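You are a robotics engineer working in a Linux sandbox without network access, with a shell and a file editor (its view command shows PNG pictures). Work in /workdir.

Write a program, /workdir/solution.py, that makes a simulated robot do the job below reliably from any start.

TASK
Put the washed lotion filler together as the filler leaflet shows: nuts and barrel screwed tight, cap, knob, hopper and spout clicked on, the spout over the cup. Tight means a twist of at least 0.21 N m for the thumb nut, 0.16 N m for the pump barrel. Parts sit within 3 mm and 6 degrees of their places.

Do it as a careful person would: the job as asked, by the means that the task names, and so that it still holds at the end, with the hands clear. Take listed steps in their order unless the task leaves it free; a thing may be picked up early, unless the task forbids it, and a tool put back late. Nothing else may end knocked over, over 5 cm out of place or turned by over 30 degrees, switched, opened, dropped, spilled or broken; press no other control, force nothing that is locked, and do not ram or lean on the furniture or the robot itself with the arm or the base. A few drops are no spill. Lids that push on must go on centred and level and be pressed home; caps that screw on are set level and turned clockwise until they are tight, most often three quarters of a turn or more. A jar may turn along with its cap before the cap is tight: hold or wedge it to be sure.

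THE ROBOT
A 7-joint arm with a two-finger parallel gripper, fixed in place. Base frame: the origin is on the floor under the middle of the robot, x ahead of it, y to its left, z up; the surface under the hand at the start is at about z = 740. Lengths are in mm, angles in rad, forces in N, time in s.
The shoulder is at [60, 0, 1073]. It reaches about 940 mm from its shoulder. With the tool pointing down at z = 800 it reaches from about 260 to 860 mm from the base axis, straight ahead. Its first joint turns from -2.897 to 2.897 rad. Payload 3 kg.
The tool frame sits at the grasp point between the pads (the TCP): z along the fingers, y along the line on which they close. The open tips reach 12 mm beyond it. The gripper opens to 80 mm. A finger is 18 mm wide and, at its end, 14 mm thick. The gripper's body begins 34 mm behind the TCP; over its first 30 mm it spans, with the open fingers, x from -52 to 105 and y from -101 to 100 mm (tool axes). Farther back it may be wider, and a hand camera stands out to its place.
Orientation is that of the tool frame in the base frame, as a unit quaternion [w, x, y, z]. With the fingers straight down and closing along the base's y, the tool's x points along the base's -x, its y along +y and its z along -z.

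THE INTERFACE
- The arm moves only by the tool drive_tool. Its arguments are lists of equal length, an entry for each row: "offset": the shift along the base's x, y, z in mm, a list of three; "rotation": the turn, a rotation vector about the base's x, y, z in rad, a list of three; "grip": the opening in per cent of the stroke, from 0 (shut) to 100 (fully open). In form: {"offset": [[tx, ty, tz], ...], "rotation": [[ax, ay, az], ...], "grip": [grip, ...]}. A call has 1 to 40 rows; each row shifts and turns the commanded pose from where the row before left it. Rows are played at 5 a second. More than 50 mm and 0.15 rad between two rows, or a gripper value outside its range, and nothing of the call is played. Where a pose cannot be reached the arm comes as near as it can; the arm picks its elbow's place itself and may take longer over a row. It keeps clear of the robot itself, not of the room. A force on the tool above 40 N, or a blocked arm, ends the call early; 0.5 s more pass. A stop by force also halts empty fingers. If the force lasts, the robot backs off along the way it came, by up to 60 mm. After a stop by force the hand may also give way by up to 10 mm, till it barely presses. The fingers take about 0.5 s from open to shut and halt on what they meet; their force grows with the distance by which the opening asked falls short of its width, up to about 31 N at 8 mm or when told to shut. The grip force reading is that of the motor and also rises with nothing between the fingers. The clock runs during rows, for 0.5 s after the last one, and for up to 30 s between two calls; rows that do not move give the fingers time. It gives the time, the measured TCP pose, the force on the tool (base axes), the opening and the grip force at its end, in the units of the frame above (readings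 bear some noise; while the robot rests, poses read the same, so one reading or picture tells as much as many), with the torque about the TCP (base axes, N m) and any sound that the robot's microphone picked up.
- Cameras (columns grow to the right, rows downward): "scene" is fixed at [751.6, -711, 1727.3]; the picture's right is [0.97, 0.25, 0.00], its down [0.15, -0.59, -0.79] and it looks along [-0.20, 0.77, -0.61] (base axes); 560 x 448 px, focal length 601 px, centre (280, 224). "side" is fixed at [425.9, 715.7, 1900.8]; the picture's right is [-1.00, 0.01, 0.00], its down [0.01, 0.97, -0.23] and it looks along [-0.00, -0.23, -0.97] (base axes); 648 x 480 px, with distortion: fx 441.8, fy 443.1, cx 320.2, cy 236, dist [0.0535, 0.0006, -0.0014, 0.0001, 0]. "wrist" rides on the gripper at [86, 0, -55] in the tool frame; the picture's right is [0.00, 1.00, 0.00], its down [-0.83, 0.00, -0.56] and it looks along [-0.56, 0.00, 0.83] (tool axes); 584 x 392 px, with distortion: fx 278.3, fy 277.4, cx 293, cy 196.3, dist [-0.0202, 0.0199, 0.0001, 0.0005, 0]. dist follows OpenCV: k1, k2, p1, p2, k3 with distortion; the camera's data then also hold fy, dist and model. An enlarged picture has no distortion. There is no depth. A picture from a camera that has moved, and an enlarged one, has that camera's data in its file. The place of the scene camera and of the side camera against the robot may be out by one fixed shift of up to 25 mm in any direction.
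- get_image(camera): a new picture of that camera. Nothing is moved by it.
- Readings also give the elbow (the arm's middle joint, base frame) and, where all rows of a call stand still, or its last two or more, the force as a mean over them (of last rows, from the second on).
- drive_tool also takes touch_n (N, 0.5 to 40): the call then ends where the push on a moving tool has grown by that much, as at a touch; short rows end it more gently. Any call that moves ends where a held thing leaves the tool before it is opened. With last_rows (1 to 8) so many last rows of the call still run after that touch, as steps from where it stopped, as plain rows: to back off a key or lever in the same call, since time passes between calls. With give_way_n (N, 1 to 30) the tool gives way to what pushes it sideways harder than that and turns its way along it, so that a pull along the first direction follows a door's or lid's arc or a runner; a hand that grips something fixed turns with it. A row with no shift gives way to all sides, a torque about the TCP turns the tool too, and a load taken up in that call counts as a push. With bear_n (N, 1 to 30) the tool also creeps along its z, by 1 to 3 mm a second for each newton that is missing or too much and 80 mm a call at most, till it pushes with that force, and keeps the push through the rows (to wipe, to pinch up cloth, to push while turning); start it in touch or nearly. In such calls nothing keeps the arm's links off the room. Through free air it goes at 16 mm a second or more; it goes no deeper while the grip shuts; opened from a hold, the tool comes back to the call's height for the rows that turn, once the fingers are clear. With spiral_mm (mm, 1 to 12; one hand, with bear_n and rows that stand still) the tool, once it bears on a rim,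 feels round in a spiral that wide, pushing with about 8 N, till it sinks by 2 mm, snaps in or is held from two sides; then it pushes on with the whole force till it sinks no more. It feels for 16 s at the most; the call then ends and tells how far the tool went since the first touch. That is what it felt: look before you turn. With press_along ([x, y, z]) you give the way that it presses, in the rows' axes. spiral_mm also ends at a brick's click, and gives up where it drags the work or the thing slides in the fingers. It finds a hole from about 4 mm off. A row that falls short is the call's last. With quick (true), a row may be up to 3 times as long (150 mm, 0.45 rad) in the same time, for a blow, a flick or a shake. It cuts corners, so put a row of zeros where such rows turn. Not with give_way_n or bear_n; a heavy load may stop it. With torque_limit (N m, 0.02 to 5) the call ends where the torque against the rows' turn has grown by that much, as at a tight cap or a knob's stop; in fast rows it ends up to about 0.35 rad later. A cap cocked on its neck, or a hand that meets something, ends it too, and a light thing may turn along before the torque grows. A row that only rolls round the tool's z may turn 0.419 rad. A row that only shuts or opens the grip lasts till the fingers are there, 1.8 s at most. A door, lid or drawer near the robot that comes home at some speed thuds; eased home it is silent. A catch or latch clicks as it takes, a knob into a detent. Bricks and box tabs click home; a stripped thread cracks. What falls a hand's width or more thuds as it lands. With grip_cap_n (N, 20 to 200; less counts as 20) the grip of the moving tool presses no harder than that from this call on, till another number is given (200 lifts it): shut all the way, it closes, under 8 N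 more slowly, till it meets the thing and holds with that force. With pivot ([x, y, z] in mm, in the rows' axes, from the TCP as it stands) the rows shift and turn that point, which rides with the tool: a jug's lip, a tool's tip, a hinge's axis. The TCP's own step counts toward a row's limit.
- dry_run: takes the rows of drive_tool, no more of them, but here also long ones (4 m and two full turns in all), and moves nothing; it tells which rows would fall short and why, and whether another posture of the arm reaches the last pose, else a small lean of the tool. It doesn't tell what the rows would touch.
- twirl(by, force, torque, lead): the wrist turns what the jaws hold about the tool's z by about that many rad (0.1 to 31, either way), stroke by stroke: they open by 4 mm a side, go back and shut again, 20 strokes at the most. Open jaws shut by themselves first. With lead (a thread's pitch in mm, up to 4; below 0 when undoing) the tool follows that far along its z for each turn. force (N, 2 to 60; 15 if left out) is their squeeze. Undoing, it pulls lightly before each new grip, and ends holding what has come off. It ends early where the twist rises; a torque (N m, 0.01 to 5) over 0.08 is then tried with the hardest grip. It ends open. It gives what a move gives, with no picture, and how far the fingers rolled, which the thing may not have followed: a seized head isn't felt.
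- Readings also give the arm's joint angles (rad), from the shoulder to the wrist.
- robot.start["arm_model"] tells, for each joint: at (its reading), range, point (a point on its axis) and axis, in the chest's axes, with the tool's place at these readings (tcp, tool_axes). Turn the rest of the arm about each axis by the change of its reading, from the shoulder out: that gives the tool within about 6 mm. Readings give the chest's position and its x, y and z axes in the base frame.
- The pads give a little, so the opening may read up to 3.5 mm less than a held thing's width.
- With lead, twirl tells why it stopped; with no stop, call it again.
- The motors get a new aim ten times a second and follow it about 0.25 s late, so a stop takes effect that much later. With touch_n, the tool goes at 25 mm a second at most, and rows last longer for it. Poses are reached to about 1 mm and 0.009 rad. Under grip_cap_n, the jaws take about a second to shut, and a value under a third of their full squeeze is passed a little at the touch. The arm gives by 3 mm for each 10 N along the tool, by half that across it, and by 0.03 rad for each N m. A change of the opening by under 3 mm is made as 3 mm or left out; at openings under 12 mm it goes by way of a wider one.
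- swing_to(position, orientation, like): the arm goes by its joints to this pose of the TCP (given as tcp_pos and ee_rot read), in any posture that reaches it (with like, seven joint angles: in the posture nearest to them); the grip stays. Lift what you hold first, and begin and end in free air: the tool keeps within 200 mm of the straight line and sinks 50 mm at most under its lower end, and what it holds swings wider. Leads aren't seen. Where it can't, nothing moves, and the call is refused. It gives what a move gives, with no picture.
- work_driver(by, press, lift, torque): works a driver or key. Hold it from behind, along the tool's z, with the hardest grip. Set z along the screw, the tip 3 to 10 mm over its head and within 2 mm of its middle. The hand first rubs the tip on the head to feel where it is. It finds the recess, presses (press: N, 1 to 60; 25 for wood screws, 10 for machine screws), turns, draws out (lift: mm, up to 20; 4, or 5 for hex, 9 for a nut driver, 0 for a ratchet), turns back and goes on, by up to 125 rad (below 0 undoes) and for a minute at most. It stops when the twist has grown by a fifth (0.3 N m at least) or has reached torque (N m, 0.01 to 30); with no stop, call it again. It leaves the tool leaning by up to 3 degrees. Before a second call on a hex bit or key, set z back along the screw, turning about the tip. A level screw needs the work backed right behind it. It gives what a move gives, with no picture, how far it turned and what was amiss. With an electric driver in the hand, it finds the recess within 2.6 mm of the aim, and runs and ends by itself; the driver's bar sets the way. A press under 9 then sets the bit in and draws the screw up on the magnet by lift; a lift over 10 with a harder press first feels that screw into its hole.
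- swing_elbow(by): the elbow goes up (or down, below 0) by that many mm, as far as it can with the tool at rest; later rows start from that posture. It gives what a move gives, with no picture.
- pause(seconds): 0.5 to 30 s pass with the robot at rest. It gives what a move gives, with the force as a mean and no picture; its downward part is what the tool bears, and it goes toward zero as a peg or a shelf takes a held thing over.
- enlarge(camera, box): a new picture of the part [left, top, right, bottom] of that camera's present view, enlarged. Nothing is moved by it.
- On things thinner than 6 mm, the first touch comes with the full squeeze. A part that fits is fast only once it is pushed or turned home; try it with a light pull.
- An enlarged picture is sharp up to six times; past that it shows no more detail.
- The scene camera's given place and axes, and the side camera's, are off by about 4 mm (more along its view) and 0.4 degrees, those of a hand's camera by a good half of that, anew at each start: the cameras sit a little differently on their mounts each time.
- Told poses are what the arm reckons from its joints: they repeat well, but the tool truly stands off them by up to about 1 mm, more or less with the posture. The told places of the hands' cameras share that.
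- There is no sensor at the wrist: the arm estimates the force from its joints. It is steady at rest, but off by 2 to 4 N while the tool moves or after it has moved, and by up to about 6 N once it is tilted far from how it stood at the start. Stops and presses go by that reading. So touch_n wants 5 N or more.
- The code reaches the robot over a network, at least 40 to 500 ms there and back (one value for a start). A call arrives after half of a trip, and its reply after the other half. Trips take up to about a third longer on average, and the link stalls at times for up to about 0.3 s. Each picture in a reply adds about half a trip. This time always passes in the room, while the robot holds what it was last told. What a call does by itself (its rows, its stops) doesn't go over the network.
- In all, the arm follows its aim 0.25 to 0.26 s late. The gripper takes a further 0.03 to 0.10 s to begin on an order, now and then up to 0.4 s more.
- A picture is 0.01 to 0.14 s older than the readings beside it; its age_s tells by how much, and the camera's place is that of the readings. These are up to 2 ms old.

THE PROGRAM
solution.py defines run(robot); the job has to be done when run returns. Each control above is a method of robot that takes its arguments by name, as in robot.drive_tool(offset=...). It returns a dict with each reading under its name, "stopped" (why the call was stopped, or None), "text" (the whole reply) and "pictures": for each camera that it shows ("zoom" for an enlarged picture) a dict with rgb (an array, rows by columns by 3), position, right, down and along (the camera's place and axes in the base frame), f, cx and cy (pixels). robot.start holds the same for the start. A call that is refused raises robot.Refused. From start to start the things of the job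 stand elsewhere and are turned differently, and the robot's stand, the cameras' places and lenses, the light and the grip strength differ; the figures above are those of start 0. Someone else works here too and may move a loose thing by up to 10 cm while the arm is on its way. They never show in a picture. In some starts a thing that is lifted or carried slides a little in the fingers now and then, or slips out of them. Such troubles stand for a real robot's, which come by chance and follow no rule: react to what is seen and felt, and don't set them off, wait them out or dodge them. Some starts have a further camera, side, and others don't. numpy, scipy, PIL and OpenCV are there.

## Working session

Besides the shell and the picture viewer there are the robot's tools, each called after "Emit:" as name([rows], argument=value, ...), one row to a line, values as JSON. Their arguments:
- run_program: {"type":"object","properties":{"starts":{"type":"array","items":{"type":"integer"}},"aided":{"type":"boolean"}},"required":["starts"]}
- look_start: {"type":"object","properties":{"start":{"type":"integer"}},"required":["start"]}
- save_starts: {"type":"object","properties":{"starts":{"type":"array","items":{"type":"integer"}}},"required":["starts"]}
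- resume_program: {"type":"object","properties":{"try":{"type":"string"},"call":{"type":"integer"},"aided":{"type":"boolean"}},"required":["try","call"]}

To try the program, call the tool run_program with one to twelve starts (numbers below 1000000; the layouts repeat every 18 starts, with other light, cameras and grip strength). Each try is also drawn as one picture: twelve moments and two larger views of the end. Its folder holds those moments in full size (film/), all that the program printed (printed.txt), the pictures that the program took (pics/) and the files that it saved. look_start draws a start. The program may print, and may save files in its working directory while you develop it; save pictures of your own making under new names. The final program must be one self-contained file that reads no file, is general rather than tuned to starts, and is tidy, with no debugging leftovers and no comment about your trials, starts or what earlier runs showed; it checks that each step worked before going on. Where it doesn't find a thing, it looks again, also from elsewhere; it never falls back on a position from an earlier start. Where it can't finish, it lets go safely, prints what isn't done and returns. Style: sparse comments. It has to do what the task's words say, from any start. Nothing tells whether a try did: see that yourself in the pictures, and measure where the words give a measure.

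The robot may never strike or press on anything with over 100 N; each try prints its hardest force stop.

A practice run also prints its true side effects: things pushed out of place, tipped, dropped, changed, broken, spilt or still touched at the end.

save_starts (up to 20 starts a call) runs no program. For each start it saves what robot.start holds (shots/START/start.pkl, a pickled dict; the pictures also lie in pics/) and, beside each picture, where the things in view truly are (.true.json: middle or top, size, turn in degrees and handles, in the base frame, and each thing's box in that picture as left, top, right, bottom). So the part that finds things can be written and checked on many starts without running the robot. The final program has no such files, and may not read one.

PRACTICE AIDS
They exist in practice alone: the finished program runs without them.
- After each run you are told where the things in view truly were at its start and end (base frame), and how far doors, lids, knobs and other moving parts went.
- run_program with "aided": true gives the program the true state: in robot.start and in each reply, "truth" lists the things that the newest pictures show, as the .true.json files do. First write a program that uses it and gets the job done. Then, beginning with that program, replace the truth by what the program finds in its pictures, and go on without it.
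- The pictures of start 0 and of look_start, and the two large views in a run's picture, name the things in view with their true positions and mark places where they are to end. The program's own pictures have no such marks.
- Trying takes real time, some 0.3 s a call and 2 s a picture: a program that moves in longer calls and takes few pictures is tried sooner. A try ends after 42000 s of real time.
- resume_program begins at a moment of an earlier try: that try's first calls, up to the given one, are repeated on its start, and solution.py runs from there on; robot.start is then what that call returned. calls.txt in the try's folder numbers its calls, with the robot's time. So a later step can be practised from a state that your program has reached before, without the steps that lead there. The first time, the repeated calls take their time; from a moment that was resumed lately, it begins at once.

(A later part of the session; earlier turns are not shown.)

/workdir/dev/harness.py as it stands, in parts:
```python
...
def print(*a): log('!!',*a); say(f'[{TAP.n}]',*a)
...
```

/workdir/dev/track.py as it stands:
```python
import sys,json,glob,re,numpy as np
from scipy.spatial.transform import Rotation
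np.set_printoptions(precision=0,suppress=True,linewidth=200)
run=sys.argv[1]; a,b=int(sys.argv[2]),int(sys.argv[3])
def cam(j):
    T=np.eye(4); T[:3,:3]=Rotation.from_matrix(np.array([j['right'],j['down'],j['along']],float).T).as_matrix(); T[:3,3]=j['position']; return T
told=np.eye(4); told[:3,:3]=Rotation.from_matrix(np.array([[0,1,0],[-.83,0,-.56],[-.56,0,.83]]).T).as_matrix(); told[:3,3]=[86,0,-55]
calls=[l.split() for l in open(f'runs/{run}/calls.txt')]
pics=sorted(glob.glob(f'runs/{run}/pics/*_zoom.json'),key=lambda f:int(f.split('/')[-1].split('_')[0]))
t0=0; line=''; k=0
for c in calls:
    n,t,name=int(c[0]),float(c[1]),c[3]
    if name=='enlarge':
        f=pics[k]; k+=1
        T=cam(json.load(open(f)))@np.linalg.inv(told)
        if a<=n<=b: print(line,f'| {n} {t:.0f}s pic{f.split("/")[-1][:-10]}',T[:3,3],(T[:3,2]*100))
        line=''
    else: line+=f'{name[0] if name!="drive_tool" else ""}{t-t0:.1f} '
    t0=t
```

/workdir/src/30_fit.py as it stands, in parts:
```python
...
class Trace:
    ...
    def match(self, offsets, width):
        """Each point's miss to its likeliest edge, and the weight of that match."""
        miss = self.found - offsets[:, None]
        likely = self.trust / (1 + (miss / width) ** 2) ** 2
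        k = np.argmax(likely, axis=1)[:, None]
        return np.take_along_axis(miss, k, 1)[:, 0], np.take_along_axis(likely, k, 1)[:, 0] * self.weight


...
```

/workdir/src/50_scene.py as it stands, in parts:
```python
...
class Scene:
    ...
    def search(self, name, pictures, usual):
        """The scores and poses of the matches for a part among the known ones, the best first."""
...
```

```bash
cd /workdir && cat > solution.py <<'EOF'
def run(robot):
    print(robot.start["text"][:700])
    r = robot.get_image(camera="scene")
    for t in r.get("truth") or []:
        if t["name"] in ("port cover", "gasket", "filler base", "valve block"): print({k: v for k, v in t.items() if k != "box"})
    robot.get_image(camera="wrist")
    robot.enlarge(camera="wrist", box=[100, 60, 484, 318])
EOF
cat src/20_parts.py | sed -n 1,141p
```

```text
# ---------------------------------------------------------------- the parts (mm; origin under the middle, z up)

STUD_X, PORT_X, ROW_Y = 100.0, 55.0, 40.0
RING = np.array([55.0, -35.0])
PLATE = 11.0


def base_shape():
    s = Shape("white").box([-125, -75, 0], [125, 75, 9.4])
    s.outline([(-124.4, -74.4, 9.7), (124.4, -74.4, 9.7), (124.4, 74.4, 9.7), (-124.4, 74.4, 9.7)], 0.4)
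    s.outline([(-100, -60, 11.1), (0, -60, 11.1), (0, -30, 11.1), (-100, -30, 11.1)])
    for x in (-STUD_X, STUD_X):
        s.lathe([(4, 10, 0), (4, 73.5, 0.3), (2.75, 75, 0.6)], (x, ROW_Y))
    for r, z, weight in ((26.4, 15.3, 0.7), (27.2, 16.6, 0.7), (30.5, 16.6, 0.7)):
        s.ring(np.array([*RING, z]), r, weight=weight)
    s.skin = np.vstack([s.skin, s.edges[-48:, :3]])
    return s


def strip_shape(tint, height, holes):
    s = Shape(tint).box([-115, -25, 0], [115, 25, height], weight=1.0)
    for x, r in holes:
        for side in {x, -x}:
            s.ring(np.array([side, 0, height]), r)
    return s


def cover_shape():
    s = strip_shape("white", 10.4, [(STUD_X, 4.6)])
    for tint, x, r, top in (("green", -PORT_X, 12, 22.5), ("grey", 0, 14.1, 22.5), ("gold", PORT_X, 8, 26.5)):
        s.paint(tint).lathe([(r, 10.4, 0.5), (r, top - 1.2, 0.3), (r - 1, top, 0.3), (3.7, top, 1)], (x, 0))
    return s


def barrel_shape():
    s = Shape().lathe([(18.7, 0, 1), (18.7, 16, 0)])
    s.bore = 16.3
    s.paint("cream").lathe([(19, 16, 1), (19, 94.3, 0.7), (15.7, 95, 0.3), (14.4, 93.8, 0.5)])
    for z in range(28, 79, 10):
        s.ring(EZ * z, 19.05, weight=0.4)
    return s.ring(np.zeros(3), 15.2, weight=0.5)


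def sleeve_shape():
    return Shape("brass").lathe([(12, 0, 1), (12, 30.1, 1), (4.8, 34.6, 0.3)], limbs=1.5).ring(np.zeros(3), 8.6, weight=0.4)


def with_tube(s):
    quarter = np.linspace(0, np.pi / 2, 4)
    path = [(0, 0, 34.6)] + [(0, 12.5 * (np.cos(t) - 1), 49.6 + 12.5 * np.sin(t)) for t in quarter]
    path += [(0, -62.5 - 12.5 * np.sin(t), 49.6 + 12.5 * np.cos(t)) for t in quarter] + [(0, -75, 36)]
    for a, b in zip(path, path[1:]):
        s.cone(a, b, 4.5, 4.5, -1.5)
    return s.ring(np.array([0, -75, 36.0]), 4.5)


def spout_shape():
    s = with_tube(sleeve_shape().paint("grey"))
    s.balance, s.turns = np.array([0, -14, 25.0]), (0.0, -0.05, 0.05, -0.11, 0.11)
    return s


def tray_shape():
    s = Shape().box([-142, -157, -2], [142, 157, 3])
    s.skin = s.skin[:0]
    for side in (1, -1):
        T = pose(R=np.diag([side, side, 1.0]))
        s.box([142, -160, 8.5], [145, 160, 9], T).box([-145, 157, 8.5], [145, 160, 9], T)
        for x, y in ((144.6, 159.5), (141.7, 156.6)):
            s.line((side * x, -148, 9.3), (side * x, 148, 9.3)).line((-133, side * y, 9.3), (133, side * y, 9.3))
    return s


def rack_shape():
    """The pegs and the piston's socket on one of the trays."""
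    s = Shape()
    for at, r, top in (((92, 114), 7.5, 19), ((-92, 110), 11, 18), ((0, 10), 17, 13)):
        s.lathe([(r, 5, 0), (r, top, 1)], at)
    return s


def lathe(tint, *profile):
    return Shape(tint).lathe(profile)


SHAPES = {
    "base": base_shape(),
    "block": strip_shape("white", 28, [(STUD_X, 4.7), (PORT_X, 12), (0, 6.9)]),
    "valve": lathe("blue", (10.3, 0, 0), (11.3, 2, 0.6), (11.3, 7, 1), (6, 9, 1), (6, 28, 0.6), (5.1, 29, 0.6)),
    "gasket": strip_shape("red", 4.1, [(STUD_X, 4.6), (PORT_X, 7.9), (0, 7.9)]),
    "cover": cover_shape(),
    "nut": lathe("black", (10, 0, 0), (10, 5, 0), (14.7, 5.3, 0.3), (14.7, 16, 0.3), (14.25, 17, 0.8), (4.4, 17, 1.5)),
    "barrel": barrel_shape(),
    "piston": lathe("grey", (14, 0, 0.3), (14, 18.7, 1), (5, 18.7, 0.3), (5, 133.8, 0.5), (3.8, 135, 1)),
    "cap": lathe("black", (20.1, 0, 0.7), (22.5, 0, 1), (22.5, 17, 0.6), (21.6, 18, 0.6), (5.75, 18, 1.5)),
    "collar": lathe("gold", (12, 0, 1), (12, 16.1, 1), (6.35, 16.1, 1)),
    "knob": lathe("red", (10, 0, 0.2), (10, 11.4, 0), (16, 11.4, 1), (16, 23.4, 1), (13.25, 27, 1)),
    "cup": lathe("grey", (25.5, 0, 1), (25.9, 22, 1), (23.8, 22, 1)),
    "spout": spout_shape(),
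    "sleeve": sleeve_shape(),
    "tube": with_tube(Shape()),
    "hopper": lathe("green", (16, 0, 1), (16, 16, 0)).paint("grey").lathe([(16, 16, 1), (29, 42, 0), (29, 110, 0.4), (27.8, 110, 1.6)]),
    "lid": lathe("green", (27, 0, 0), (27, 7, 0), (29.5, 7, 0.5), (29.5, 10.3, 1), (9, 14, 0.6), (9, 29, 0.6), (8, 30, 0.6)),
    "tray": tray_shape(),
    "rack": rack_shape(),
    "rails": Shape().box([-88, -82, 5], [-76, 82, 13]).box([76, -82, 5], [88, 82, 13]),
}
# The parts that go over both studs, with the heights of their undersides and tops in the stack.
STRIPS = {"block": (PLATE, 39), "gasket": (39, 43.1), "cover": (43.1, 53.5)}
FIXTURES = ("tray 1", "tray 2", "rack", "rails")
# How many turns about its axis leave a part looking the same; the round ones are tried in 24.
SYMMETRY = {**dict.fromkeys(SHAPES, 24), "base": 1, "cover": 1, "spout": 1, "block": 2, "gasket": 2, "tray": 2}

# The hand in tool axes: low corner, high corner, pitch about the box's middle.
HAND = [((-21, -102, -52), (21, 102, -35), 0), ((-25, -103, -70), (25, 103, -52), 0),
        ((-29, -103, -88), (29, 103, -70), 0), ((-32, -103, -127), (32, 103, -88), 0),
        ((-44, -44, -165), (44, 44, -102), 0), ((-32, -105, -150), (32, 105, -100), 0),
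        ((-53, -17, -89), (-25, 17, -46), 0), ((81, -13, -79), (107, 13, -53), -0.6),
        ((27, -6, -87), (93, 6, -75), -0.44)]
FINGER = [((-9, 0, -7), (9, 14.5, 12)), ((-10.5, 7, -13), (10.5, 19, -5)),
          ((-10.5, 10, -22), (10.5, 25, -13)), ((-10.5, 1, -40), (10.5, 27, -22))]


@functools.lru_cache(None)
def finger_shape(opening):
    s = Shape()
    for side in (1, -1):
        for low, high in FINGER:
            s.box(low, high, pose([0, side * opening / 2, 0], np.diag([side, side, 1.0])))
    return s


def pad_shape(opening):
    """The edges of the finger pads that the wrist camera sees."""
    s = Shape()
    for side in (1, -1):
        for a, b in (((8.5, 9.4, -5.8), (8.5, 9.4, 7.7)), ((8.5, 3, 8.7), (8.5, 12, 8.7)),
                     ((-8.5, 3, -6.8), (-8.5, 7, -6.8)), ((7.5, 8.05, -6.8), (-7.5, 8.05, -6.8))):
            s.line(*(np.array([x, side * (opening / 2 + y), z + 1.3]) for x, y, z in (a, b)), step=0.7)
    return s
```

Emit:
resume_program(try="071_start246", call=168, aided=true)

```text
start 246: the program ran to its end; ended at 324 s after 3 calls; force stops 0; side effects: fill cover is still touched; picture: runs/073_start246/film.png
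truly, at the start (base frame, mm): filler base middle [297.0, 454.0, 777.0], turned -44.0 degrees; valve block middle [210.0, 777.0, 759.0], turned -48.0 degrees; check valve middle [-28.0, 699.0, 759.0], turned -48.0 degrees; check valve middle [-3.0, 646.0, 759.0], turned 122.0 degrees; gasket middle [93.0, 673.0, 755.0], turned -48.0 degrees; port cover middle [152.0, 725.0, 766.0], turned -48.0 degrees; piston middle [556.0, 251.0, 812.0], turned -45.0 degrees; dose collar middle [628.0, 161.0, 753.0], turned 176.0 degrees; drip cup middle [425.0, 208.0, 756.0], turned 46.0 degrees; hopper lid middle [486.0, 275.0, 760.0], turned 50.0 degrees; thumb nut middle [31.0, 596.0, 753.0], turned 112.0 degrees; thumb nut middle [86.0, 522.0, 754.0], turned -152.0 degrees; pump barrel middle [592.0, 301.0, 764.0], turned -173.0 degrees; barrel cap middle [479.0, 173.0, 754.0], turned -45.0 degrees; plunger knob middle [559.0, 168.0, 758.0], turned 172.0 degrees; spout middle [671.0, 234.0, 778.0], turned -45.0 degrees
truly, at the end (base frame, mm): filler base middle [297.0, 454.0, 777.0], turned -44.0 degrees; valve block middle [325.0, 483.0, 765.0], turned -44.0 degrees; check valve middle [285.0, 522.0, 777.0], turned -71.0 degrees; check valve middle [364.0, 445.0, 777.0], turned 114.0 degrees; gasket middle [325.0, 483.0, 781.0], turned -44.0 degrees; port cover middle [324.0, 483.0, 806.0], turned -44.0 degrees; piston middle [556.0, 251.0, 812.0], turned -45.0 degrees; dose collar middle [628.0, 161.0, 753.0], turned 176.0 degrees; drip cup middle [425.0, 208.0, 756.0], turned 46.0 degrees; hopper lid middle [486.0, 275.0, 760.0], turned 50.0 degrees; thumb nut middle [31.0, 596.0, 753.0], turned 112.0 degrees; thumb nut middle [86.0, 522.0, 754.0], turned -152.0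 degrees; pump barrel middle [592.0, 301.0, 764.0], turned -173.0 degrees; barrel cap middle [479.0, 173.0, 754.0], turned -45.0 degrees; plunger knob middle [559.0, 168.0, 758.0], turned 172.0 degrees; spout middle [671.0, 234.0, 778.0], turned -45.0 degrees
clock: 322.4
tcp_pos: [323.4, 483.6, 816.9]
ee_rot: [0.001, 0.926, -0.377, 0.002]
ft_force: [-0.7, -0.1, -4.0]
ft_torque: [-0.19, -0.13, 0.11]
opening: 27.7
grasp_force: 28.8
joint angles: [0.916, 0.445, 0.147, 2.21, -0.143, 0.496, -1.194]
elbow: [177.9, 173.9, 1323.1]
joints allow a turn about the tool's z of: [4.014, -2.967]
chest position: [-0.1, 0.0, 1073.1]
chest axes: [[1.0, 0.0, 0.0], [0.0, 1.0, 0.0], [0.0, 0.0, 1.0]]
stopped in row 4: the force on the tool changed by as much as was asked; the commanded pose now lies on the row's line, as far along as the tool got
{'name': 'filler base', 'centre': [297.0, 454.0, 777.0], 'size': [250.0, 150.0, 75.0], 'yaw': -44.0, 'tilt': 0, 'foot_top_z': [740.0, 815.0]}
{'name': 'valve block', 'centre': [325.0, 483.0, 765.0], 'size': [230.0, 50.0, 28.0], 'yaw': -44.0, 'tilt': 0, 'foot_top_z': [751.0, 779.0]}
{'name': 'gasket', 'centre': [325.0, 483.0, 781.0], 'size': [230.0, 50.0, 4.0], 'yaw': -44.0, 'tilt': 0, 'foot_top_z': [779.0, 783.0]}
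{'name': 'port cover', 'centre': [324.0, 483.0, 806.0], 'size': [230.0, 50.0, 26.0], 'yaw': -44.0, 'tilt': 0, 'foot_top_z': [793.0, 819.0]}
```

```bash
cd /workdir && python3 dev/track.py 071_start255 120 260
```

```text
1.5 1.5 1.8 1.4 1.7 2.4  | 121 220s pic144 [474. 469. 868.] [  -0.    0. -100.]
1.6 3.8 3.9  | 125 230s pic149 [106. 677. 837.] [  -1.    0. -100.]
3.0  | 127 233s pic151 [103. 679. 794.] [  -1.    0. -100.]
1.6 1.5 1.8 1.6 2.1  | 133 242s pic158 [103. 678. 794.] [  -0.    0. -100.]
2.9 3.8 3.2  | 137 252s pic163 [485. 525. 843.] [  -1.    1. -100.]
1.3 1.8 2.7  | 141 258s pic167 [416. 450. 843.] [  -1.    1. -100.]
1.8  | 143 260s pic169 [412. 523. 843.] [  -1.    1. -100.]
1.6 2.0 1.5 1.6 2.5  | 149 269s pic176 [413. 522. 868.] [  -0.    1. -100.]
1.3 3.5 s1.2 3.6 3.2  | 155 282s pic183 [174. 729. 853.] [   0.    0. -100.]
3.1  | 157 285s pic185 [173. 731. 810.] [  -0.    0. -100.]
1.8 1.4 1.9 1.6 2.0  | 163 294s pic191 [173. 731. 811.] [  -0.    0. -100.]
2.5 6.2  | 166 303s pic195 [428. 577. 860.] [  -0.   -1. -100.]
2.5  | 168 305s pic197 [330. 392. 860.] [  -0.   -1. -100.]
2.3  | 170 308s pic199 [433. 505. 859.] [  -0.   -1. -100.]
1.7 3.6 1.4 1.7 2.4  | 176 319s pic206 [434. 506. 882.] [  -0.   -1. -100.]
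1.1 3.7 s1.5 3.1 4.0  | 182 332s pic212 [249. 422. 830.] [  -0.    0. -100.]
3.0  | 184 335s pic214 [249. 426. 788.] [  -0.    0. -100.]
1.7 1.4 1.4 1.9 1.7 2.1  | 191 346s pic222 [250. 426. 789.] [   0.    0. -100.]
3.3  | 193 349s pic224 [307. 622. 849.] [  -0.    1. -100.]
1.9  | 195 351s pic226 [408. 628. 849.] [  -0.    1. -100.]
1.8  | 197 353s pic228 [359. 574. 849.] [  -0.    1. -100.]
1.6 1.5 1.2 1.6 1.4 1.6 2.5  | 205 364s pic237 [358. 573. 889.] [  -0.    1. -100.]
4.0 1.4 1.5 1.4 1.9 t7.6 4.0 t7.6 4.0 t7.6 4.0 t7.5 4.1 t7.6 4.0 t7.6 4.0 t7.5 4.1 t7.5 4.1 t7.5 4.0 2.5  | 230 482s pic267 [356. 572. 886.] [   0.    0. -100.]
1.2 4.8 s2.0 3.5 3.8  | 236 497s pic274 [ 92. 608. 836.] [  -0.    0. -100.]
3.0  | 238 500s pic276 [ 91. 610. 795.] [  -0.   -0. -100.]
1.6 1.5 1.8 1.6 2.1  | 244 509s pic282 [ 91. 610. 795.] [  -0.   -0. -100.]
2.1 4.1 1.2  | 248 516s pic286 [539. 502. 851.] [   1.    1. -100.]
1.4 2.2 2.8  | 252 523s pic291 [539. 332. 851.] [   1.    1. -100.]
3.3  | 254 526s pic293 [539. 331. 852.] [   1.    1. -100.]
```

```bash
cd /workdir && python3 - <<'EOF'
import glob,re
for f in sorted(glob.glob('runs/0[3-7]*/log.txt')):
    L=open(f).read().split('\n'); step=None
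    for k,l in enumerate(L):
        m=re.search(r'== mark (.*) cpu',l)
        if m: step=m.group(1)
        if 'spiral_mm' in l:
            g=lambda x:re.search(r'sink gap (\S+)',x).group(1) if 'sink gap' in x else None
            prev=[g(x) for x in L[max(0,k-4):k] if g(x)]; nxt=[g(x) for x in L[k+1:k+3] if g(x)][:1]
            t=lambda x:int(re.match(r'\[\d+ (\d+)s',x).group(1))
            went=re.search(r'first touch: (\[.*?\])',l); 
            print(f[5:17],step,prev,'->',nxt,t(l)-t(L[k-1]),'s',went and went.group(1),re.findall(r'stopped[^;]*',l)[:1])
EOF
```

```text
031_start50/ cover ['4.35', '4.35'] -> ['-1.03'] 4 s [0.7, 1.0, -5.5] ['stopped in row 3: the force on the tool passed its limit at 40 N (the readings are from after the stop)']
031_start50/ nut 1 ['12.97', '12.57'] -> ['11.57'] 17 s [-4.2, 2.2, -0.7] []
031_start50/ nut 1 ['11.46', '11.46'] -> ['5.56'] 7 s [-3.4, -4.7, -5.5] ['stopped in row 3: it sank and bears again, or is held from two sides']
031_start50/ nut 1 ['11.81', '11.81'] -> ['6.01'] 6 s [-3.9, -4.1, -5.2] ['stopped in row 3: it sank and bears again, or is held from two sides']
031_start50/ nut 1 ['11.81', '11.81'] -> ['11.51'] 17 s [2.3, -2.1, 0.0] []
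031_start50/ nut 1 ['12.86', '12.86'] -> ['12.66'] 17 s [2.5, -2.3, 0.0] []
031_start50/ nut 1 ['12.40', '12.40'] -> ['11.80'] 17 s [-2.3, -1.1, 0.0] []
031_start50/ nut 1 ['11.24', '11.14'] -> ['11.14'] 17 s [-3.0, -0.3, 0.0] []
031_start50/ nut 1 ['11.01', '11.01'] -> ['10.91'] 18 s [2.9, -0.6, 0.0] []
031_start50/ nut 1 ['8.72', '8.72'] -> ['3.42'] 13 s [-7.0, -6.6, -5.1] ['stopped in row 3: it sank and bears again, or is held from two sides']
031_start50/ nut 1 ['8.56', '8.46'] -> ['8.37'] 17 s [-1.1, 1.9, 0.0] []
031_start50/ nut 1 ['9.08', '9.08'] -> ['3.49'] 13 s [-6.8, -5.7, -4.7] ['stopped in row 3: it sank and bears again, or is held from two sides']
031_start50/ nut 1 ['9.53', '9.43'] -> ['-4.97'] 11 s [5.6, 2.5, -14.5] ['stopped in row 3: it sank and bears again, or is held from two sides']
031_start50/ nut 1 ['8.14', '8.04'] -> ['-6.26'] 7 s [5.1, 2.0, -14.5] ['stopped in row 3: it sank and bears again, or is held from two sides']
036_start56/ cover ['9.07', '9.07'] -> ['-2.13'] 5 s [-1.8, -0.7, -11.1] ['stopped in row 3: it sank and bears again, or is held from two sides']
036_start59/ cup ['3.03', '2.03'] -> ['1.64'] 17 s [0.2, 0.4, -0.3] []
036_start59/ cup ['2.00', '2.00'] -> ['2.00'] 5 s [-0.5, -1.4, 0.0] ['stopped in row 3: it sank and bears again, or is held from two sides']
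036_start59/ cup ['4.44', '3.44'] -> ['3.43'] 17 s [-0.6, 0.2, 0.0] []
036_start60/ cover ['4.77', '4.77'] -> ['-2.13'] 14 s [-0.2, -0.2, -1.3] ['stopped in row 3: it sank and bears again, or is held from two sides']
036_start64/ block ['41.70', '40.90'] -> ['-0.09'] 7 s [-0.8, -0.6, -35.5] ['stopped in row 3: it sank and bears again, or is held from two sides']
038_start108 block ['35.49', '35.59'] -> ['-0.05'] 5 s [1.8, -0.6, -35.6] ['stopped in row 3: it sank and bears again, or is held from two sides']
038_start112 gasket ['6.10', '3.39'] -> ['-3.68'] 6 s [-1.0, -1.0, -7.1] ['stopped in row 3: it sank and bears again, or is held from two sides']
038_start114 nut 2 ['5.76', '5.76'] -> ['5.77'] 4 s [0.0, 0.0, 0.0] ['stopped in row 3: it sank and bears again, or is held from two sides']
038_start114 nut 2 ['5.49', '5.49'] -> ['5.49'] 5 s [0.1, 0.0, 0.0] ['stopped in row 3: it sank and bears again, or is held from two sides']
038_start114 nut 2 ['11.28', '5.78'] -> ['5.78'] 4 s [0.1, 0.0, 0.0] ['stopped in row 3: it sank and bears again, or is held from two sides']
038_start114 nut 2 ['5.99', '5.97'] -> ['5.92'] 5 s [0.1, 0.1, 0.0] ['stopped in row 3: it sank and bears again, or is held from two sides']
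038_start114 nut 2 ['5.66', '5.66'] -> ['5.60'] 4 s [0.1, 0.1, 0.0] ['stopped in row 3: it sank and bears again, or is held from two sides']
038_start114 nut 2 ['11.69', '5.89'] -> ['5.91'] 4 s [0.1, 0.1, 0.0] ['stopped in row 3: it sank and bears again, or is held from two sides']
038_start117 block ['42.37', '42.37'] -> ['0.88'] 5 s [-0.7, 0.0, -17.8] ['stopped in row 3: it sank and bears again, or is held from two sides']
039_start109 block ['2.60', '2.60'] -> ['-5.31'] 17 s [2.2, 1.0, -1.0] []
039_start112 gasket ['2.40', '2.30'] -> ['-4.18'] 4 s [-0.9, -1.9, -6.5] ['stopped in row 3: it sank and bears again, or is held from two sides']
039_start124 block ['35.31', '35.31'] -> ['-2.96'] 21 s [-1.3, -1.2, -2.4] []
040_start116 piston ['4.81', '5.02'] -> ['2.52'] 18 s [1.6, -2.0, -1.3] []
041_start108 block ['41.62', '41.62'] -> ['-0.88'] 5 s [0.3, 0.5, -42.2] ['stopped in row 3: it sank and bears again, or is held from two sides']
041_start108 gasket ['6.57', '6.57'] -> ['-3.83'] 4 s [0.8, -1.8, -10.4] ['stopped in row 3: it sank and bears again, or is held from two sides']
041_start109 nut 2 ['19.00', '18.50'] -> ['3.29'] 4 s [-8.7, 3.5, -1.9] ['stopped in row 3: it sank and bears again, or is held from two sides']
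041_start109 nut 2 ['17.92', '16.22'] -> ['9.50'] 6 s [-4.7, 2.3, -4.9] ['stopped in row 3: it sank and bears again, or is held from two sides']
041_start109 nut 2 ['11.96', '11.82'] -> ['-2.25'] 9 s [-10.8, 4.9, -13.9] ['stopped in row 3: it sank and bears again, or is held from two sides']
041_start110 hopper ['15.25', '15.04'] -> ['12.65'] 17 s [-1.1, 0.6, -1.1] []
041_start115 gasket ['6.85', '6.79'] -> ['-2.23'] 6 s [1.6, -0.8, -9.2] ['stopped in row 3: it sank and bears again, or is held from two sides']
041_start117 cover ['4.52', '4.42'] -> ['-1.18'] 2 s [1.0, 0.0, -5.4] ['stopped in row 3: it sank and bears again, or is held from two sides']
041_start120 spout ['4.61', '4.53'] -> ['4.73'] 5 s [-0.8, -0.8, 0.2] ['stopped in row 3: it sank and bears again, or is held from two sides']
041_start120 spout ['3.21', '3.11'] -> ['3.10'] 11 s [-1.0, 0.1, 0.4] ['stopped in row 3: it sank and bears again, or is held from two sides']
041_start120 spout ['2.15', '2.05'] -> ['1.95'] 6 s [-0.1, 0.3, 0.2] ['stopped in row 3: it sank and bears again, or is held from two sides']
041_start120 hopper ['15.15', '13.65'] -> ['13.26'] 5 s [0.0, 0.1, -0.4] ['stopped in row 3: it sank and bears again, or is held from two sides']
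041_start120 hopper ['13.55', '13.47'] -> ['13.56'] 6 s [4.4, -0.8, 0.0] ['stopped in row 3: it sank and bears again, or is held from two sides']
041_start120 hopper ['11.88', '11.90'] -> ['11.49'] 6 s [5.4, -0.4, -0.5] ['stopped in row 3: it sank and bears again, or is held from two sides']
041_start124 gasket ['6.26', '2.76'] -> ['-3.33'] 9 s [0.2, -0.5, -4.7] ['stopped in row 3: it sank and bears again, or is held from two sides']
043_start128 cover ['9.04', '9.04'] -> ['-1.15'] 3 s [-1.6, 0.1, -10.1] ['stopped in row 3: it sank and bears again, or is held from two sides']
043_start128 nut 2 ['3.40', '3.30'] -> ['3.21'] 4 s [-0.9, -0.6, 0.0] ['stopped in row 3: it sank and bears again, or is held from two sides']
043_start128 nut 2 ['2.94', '2.94'] -> ['2.95'] 7 s [-0.2, -0.7, -0.1] ['stopped in row 3: it sank and bears again, or is held from two sides']
043_start132 block ['35.24', '35.34'] -> ['-0.32'] 8 s [-1.4, -1.3, -35.6] ['stopped in row 3: it sank and bears again, or is held from two sides']
043_start133 nut 2 ['12.46', '12.16'] -> ['-1.04'] 2 s [-0.3, -0.8, -7.9] ['stopped in row 3: it sank and bears again, or is held from two sides']
043_start134 block ['41.33', '40.73'] -> ['-0.57'] 4 s [0.5, -0.3, -12.4] ['stopped in row 3: it sank and bears again, or is held from two sides']
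043_start137 piston ['2.03', '2.13'] -> ['2.13'] 17 s [2.3, 0.3, 0.2] []
043_start137 piston ['1.94', '1.94'] -> ['1.74'] 16 s [-0.1, -2.4, 0.0] []
048_start135 gasket ['6.58', '6.08'] -> ['0.36'] 3 s [-0.9, -0.9, -5.4] ['stopped in row 3: it sank and bears again, or is held from two sides']
048_start135 gasket ['5.25', '4.85'] -> ['-5.06'] 6 s [0.1, -0.7, -9.6] ['stopped in row 3: it sank and bears again, or is held from two sides']
049_start128 gasket ['4.77', '2.37'] -> ['-6.30'] 6 s [-0.5, -1.4, -8.5] ['stopped in row 3: it sank and bears again, or is held from two sides']
049_start139 nut 2 ['12.41', '11.91'] -> ['-0.49'] 4 s [-0.6, 0.0, -10.0] ['stopped in row 3: it sank and bears again, or is held from two sides']
049_start143 block ['63.31', '63.31'] -> ['40.63'] 5 s [1.5, 3.0, -22.0] ['stopped in row 3: it sank and bears again, or is held from two sides']
049_start143 block ['63.11', '63.21'] -> ['40.05'] 5 s [1.3, 3.1, -22.0] ['stopped in row 3: it sank and bears again, or is held from two sides']
049_start143 block ['63.19', '63.20'] -> ['53.47'] 5 s [3.2, 3.5, -8.2] ['stopped in row 3: it sank and bears again, or is held from two sides']
049_start145 gasket ['7.20', '7.20'] -> ['-7.11'] 11 s [-0.2, 0.4, -1.4] ['stopped in row 3: it sank and bears again, or is held from two sides']
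049_start146 gasket ['6.30', '6.29'] -> ['-3.40'] 4 s [1.8, -0.5, -9.6] ['stopped in row 3: it sank and bears again, or is held from two sides']
049_start147 block ['40.75', '34.35'] -> ['1.60'] 4 s [-0.5, -1.2, -25.5] ['stopped in row 3: it sank and bears again, or is held from two sides']
051_start127 cover ['8.80', '8.80'] -> ['-1.60'] 4 s [0.4, -0.6, -10.1] ['stopped in row 3: it sank and bears again, or is held from two sides']
051_start129 block ['35.22', '35.22'] -> ['-0.07'] 6 s [-0.4, -0.3, -35.3] ['stopped in row 3: it sank and bears again, or is held from two sides']
051_start136 block ['35.32', '35.32'] -> ['1.15'] 8 s [2.5, -1.5, -34.4] ['stopped in row 3: it sank and bears again, or is held from two sides']
051_start137 block ['41.81', '34.24'] -> ['33.79'] 4 s [0.0, 0.0, 0.0] ['stopped in row 3: it sank and bears again, or is held from two sides']
052_start135 gasket ['7.30', '2.20'] -> ['-4.07'] 7 s [-1.3, 1.0, -6.2] ['stopped in row 3: it sank and bears again, or is held from two sides']
052_start135 cover ['31.08', '9.68'] -> ['-0.32'] 5 s [0.5, -0.7, -10.0] ['stopped in row 3: it sank and bears again, or is held from two sides']
057_start150 cup ['2.98', '2.58'] -> ['-0.91'] 18 s [-0.9, -1.3, -0.2] []
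057_start155 block ['41.75', '41.65'] -> ['-0.26'] 11 s [-0.7, -0.1, -41.9] ['stopped in row 3: it sank and bears again, or is held from two sides']
057_start156 block ['40.91', '39.71'] -> ['-2.79'] 10 s [1.3, -0.7, -1.5] ['stopped in row 3: it sank and bears again, or is held from two sides']
057_start159 block ['39.38', '34.38'] -> ['-2.02'] 11 s [-1.3, -1.8, -1.6] ['stopped in row 3: it sank and bears again, or is held from two sides']
063_start160 lid ['2.05', '1.76'] -> ['0.94'] 17 s [0.8, 1.5, -0.5] []
063_start161 block ['64.14', '64.24'] -> ['0.12'] 6 s [-0.5, -2.5, -22.8] ['stopped in row 3: it sank and bears again, or is held from two sides']
063_start161 cover ['8.39', '8.29'] -> ['-2.01'] 4 s [-0.2, -1.3, -10.3] ['stopped in row 3: the force on the tool passed its limit at 65 N (the readings are from after the stop)']
063_start161 lid ['4.02', '4.02'] -> ['2.42'] 17 s [2.6, 0.6, -0.6] []
063_start163 block ['63.75', '63.45'] -> ['41.30'] 7 s [-0.5, -1.3, -21.6] ['stopped in row 3: it sank and bears again, or is held from two sides']
063_start163 block ['63.45', '41.30'] -> ['0.27'] 8 s [0.3, -0.3, -34.9] ['stopped in row 3: it sank and bears again, or is held from two sides']
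063_start163 cover ['7.45', '7.45'] -> ['-2.65'] 4 s [0.1, 0.1, -10.0] ['stopped in row 3: it sank and bears again, or is held from two sides']
063_start164 block ['41.56', '41.56'] -> ['0.62'] 6 s [-0.1, -0.6, -39.1] ['stopped in row 3: the force on the tool passed its limit at 40 N (the readings are from after the stop)']
063_start170 cover ['7.57', '7.27'] -> ['-2.84'] 7 s [-0.3, -1.4, -0.2] ['stopped in row 3: it sank and bears again, or is held from two sides']
067_start166 nut 2 ['13.40', '13.10'] -> ['-0.20'] 3 s [0.0, -0.6, -8.2] ['stopped in row 3: it sank and bears again, or is held from two sides']
070_start239 cover ['8.44', '8.34'] -> ['-1.56'] 4 s [-0.2, 0.3, -10.0] ['stopped in row 3: it sank and bears again, or is held from two sides']
070_start240 lid ['5.34', '3.54'] -> ['-0.56'] 17 s [-0.4, -1.8, -4.0] []
070_start243 block ['35.24', '35.24'] -> ['35.24'] 5 s [0.0, -0.1, 0.1] ['stopped in row 3: it sank and bears again, or is held from two sides']
070_start249 block ['34.92', '34.62'] -> ['-1.18'] 5 s [0.0, -0.6, -33.4] ['stopped in row 3: it sank and bears again, or is held from two sides']
```

```bash
cd /workdir && python3 - <<'EOF'
from PIL import Image
r='runs/071_start255/pics/'
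ims=[Image.open(r+f'{n}_zoom.png').convert('RGB') for n in (206,224,237,267,286,291)]
print([i.size for i in ims])
w,h=584,392
M=Image.new('RGB',(w*3,h*2))
for k,im in enumerate(ims): M.paste(im.resize((w,h)),(k%3*w,k//3*h))
M.save('pics/m255.png')
EOF
```

```text
[(584, 391), (584, 391), (584, 391), (584, 391), (584, 391), (584, 391)]
```

View /workdir/pics/m255.png

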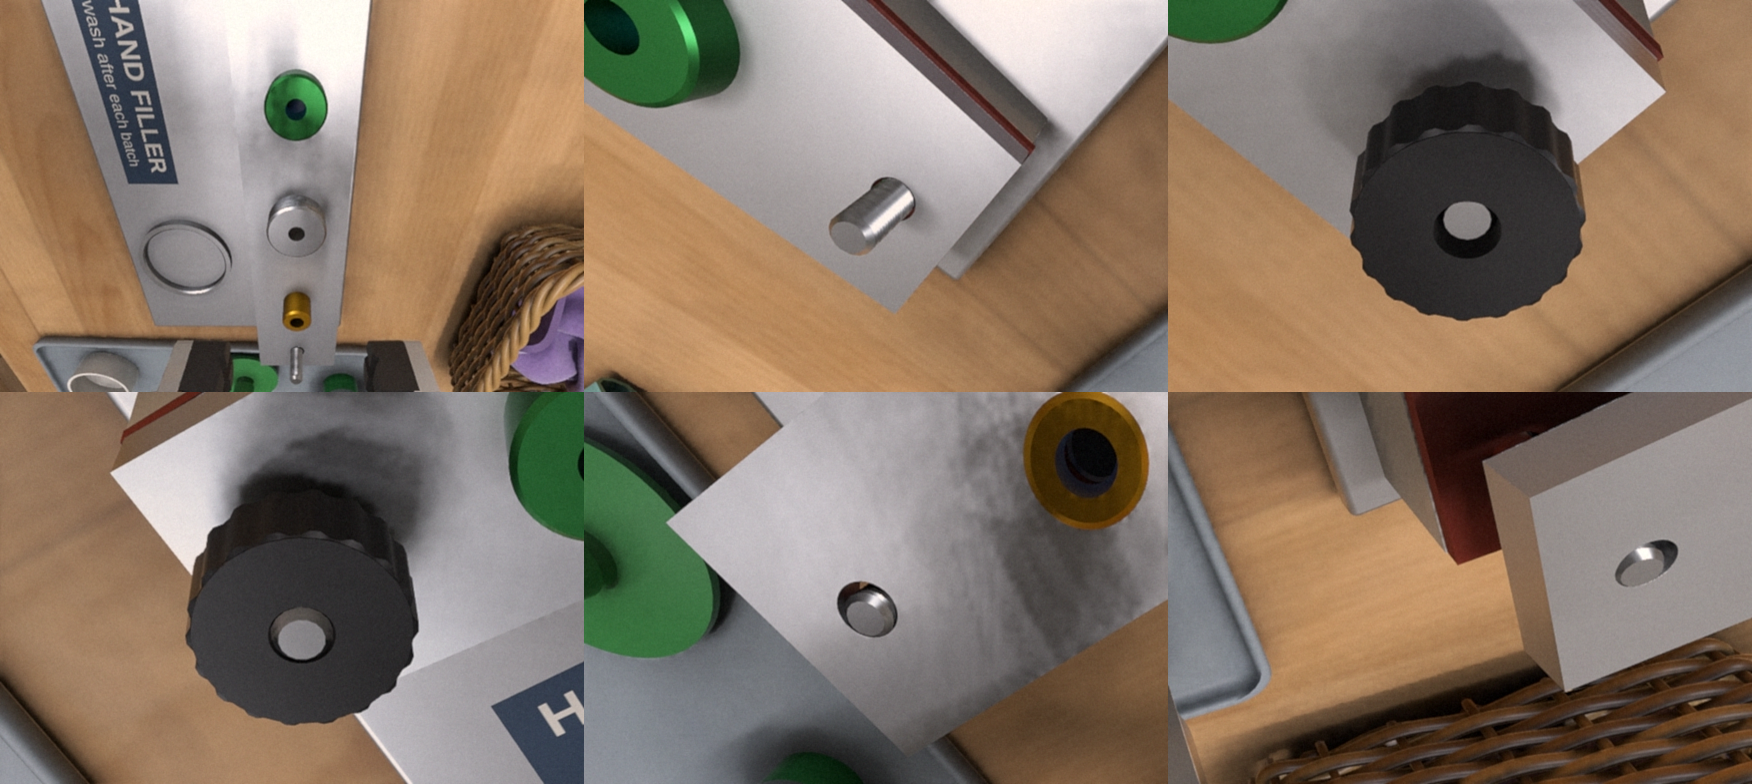

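```bash
cd /workdir
cat > solution.py <<'EOF'
import numpy as np
def run(robot):
    def go(shifts, grip=0, **k):
        s = np.reshape(np.array(shifts, float), (-1, 3))
        r = robot.drive_tool(offset=s.tolist(), rotation=(0 * s).tolist(), grip=[grip] * len(s), **k)
        print(r["clock"], r["tcp_pos"], r.get("mean force", r["ft_force"]), (r["stopped"] or "")[:70])
        return r
    go([[0, 0, 0]] * 3)
    go([[0, 0, -1.2]] * 3 + [[0, 0, 0]] * 2)
    t = np.linspace(0, 1, 25)
    path = np.c_[np.cos(4 * np.pi * t), np.sin(4 * np.pi * t), 0 * t] * (2.5 * np.sin(np.pi * t) ** 0.5)[:, None]
    path[-1] = 0
    for part in np.split(np.diff(path, axis=0), 8):
        go(part)
    go([[0, 0, -2.5]] * 5, touch_n=12)
    r = robot.get_image(camera="scene")
    for t in r.get("truth") or []:
        if t["name"] in ("port cover", "filler base"): print({k: v for k, v in t.items() if k != "box"})
EOF
```

```text
(no output)
```

Emit:
resume_program(try="071_start246", call=168, aided=true)

```text
start 246: the program ran to its end; ended at 339 s after 12 calls; force stops 0; side effects: fill cover is still touched; picture: runs/074_start246/film.png
truly, at the start (base frame, mm): filler base middle [297.0, 454.0, 777.0], turned -44.0 degrees; valve block middle [210.0, 777.0, 759.0], turned -48.0 degrees; check valve middle [-28.0, 699.0, 759.0], turned -48.0 degrees; check valve middle [-3.0, 646.0, 759.0], turned 122.0 degrees; gasket middle [93.0, 673.0, 755.0], turned -48.0 degrees; port cover middle [152.0, 725.0, 766.0], turned -48.0 degrees; piston middle [556.0, 251.0, 812.0], turned -45.0 degrees; dose collar middle [628.0, 161.0, 753.0], turned 176.0 degrees; drip cup middle [425.0, 208.0, 756.0], turned 46.0 degrees; hopper lid middle [486.0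, 275.0, 760.0], turned 50.0 degrees; thumb nut middle [31.0, 596.0, 753.0], turned 112.0 degrees; thumb nut middle [86.0, 522.0, 754.0], turned -152.0 degrees; pump barrel middle [592.0, 301.0, 764.0], turned -173.0 degrees; barrel cap middle [479.0, 173.0, 754.0], turned -45.0 degrees; plunger knob middle [559.0, 168.0, 758.0], turned 172.0 degrees; spout middle [671.0, 234.0, 778.0], turned -45.0 degrees
truly, at the end (base frame, mm): filler base middle [297.0, 454.0, 777.0], turned -44.0 degrees; valve block middle [325.0, 483.0, 765.0], turned -44.0 degrees; gasket middle [325.0, 483.0, 781.0], turned -44.0 degrees; port cover middle [324.0, 483.0, 796.0], turned -44.0 degrees; piston middle [556.0, 251.0, 812.0], turned -45.0 degrees; dose collar middle [628.0, 161.0, 753.0], turned 176.0 degrees; drip cup middle [425.0, 208.0, 756.0], turned 46.0 degrees; hopper lid middle [486.0, 275.0, 760.0], turned 50.0 degrees; thumb nut middle [31.0, 596.0, 753.0], turned 112.0 degrees; thumb nut middle [86.0, 522.0, 754.0], turned -152.0 degrees; pump barrel middle [592.0, 301.0, 764.0], turned -173.0 degrees; barrel cap middle [479.0, 173.0, 754.0], turned -45.0 degrees; plunger knob middle [559.0, 168.0, 758.0], turned 172.0 degrees; spout middle [671.0, 234.0, 778.0], turned -45.0 degrees; hopper middle [522.0, 383.0, 773.0], turned -31.0 degrees; filler plate tray middle [122.0, 699.0, 746.0], turned -48.0 degrees
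323.8 [323.5, 483.7, 817.3] [-0.59, -0.2, -4.18] 
325.6 [323.4, 483.3, 813.8] [-0.65, 0.04, -3.4] 
327.1 [323.6, 484.3, 813.7] [-1.2, -3.6, -2.3] 
328.4 [322.6, 483.1, 813.8] [2.7, -0.9, -2.8] 
329.9 [323.9, 481.8, 814.4] [0.7, 3.7, -3.7] 
331.3 [324.9, 483.1, 813.5] [-3.7, -2.4, -3.3] 
332.7 [324.0, 484.2, 813.4] [-0.1, -3.3, -4.4] 
334.1 [322.5, 482.8, 813.5] [3.5, -1.0, -4.4] 
335.5 [323.7, 481.9, 813.6] [1.1, 1.4, -4.3] 
336.9 [322.9, 483.3, 813.3] [0.0, -0.9, -3.8] 
338.9 [323.0, 483.2, 807.6] [-0.2, 0.0, -2.9] stopped in row 5: the force on the tool changed by as much as was aske
{'name': 'filler base', 'centre': [297.0, 454.0, 777.0], 'size': [250.0, 150.0, 75.0], 'yaw': -44.0, 'tilt': 0, 'foot_top_z': [740.0, 815.0]}
{'name': 'port cover', 'centre': [324.0, 483.0, 796.0], 'size': [230.0, 50.0, 26.0], 'yaw': -44.0, 'tilt': 0, 'foot_top_z': [783.0, 809.0]}
```

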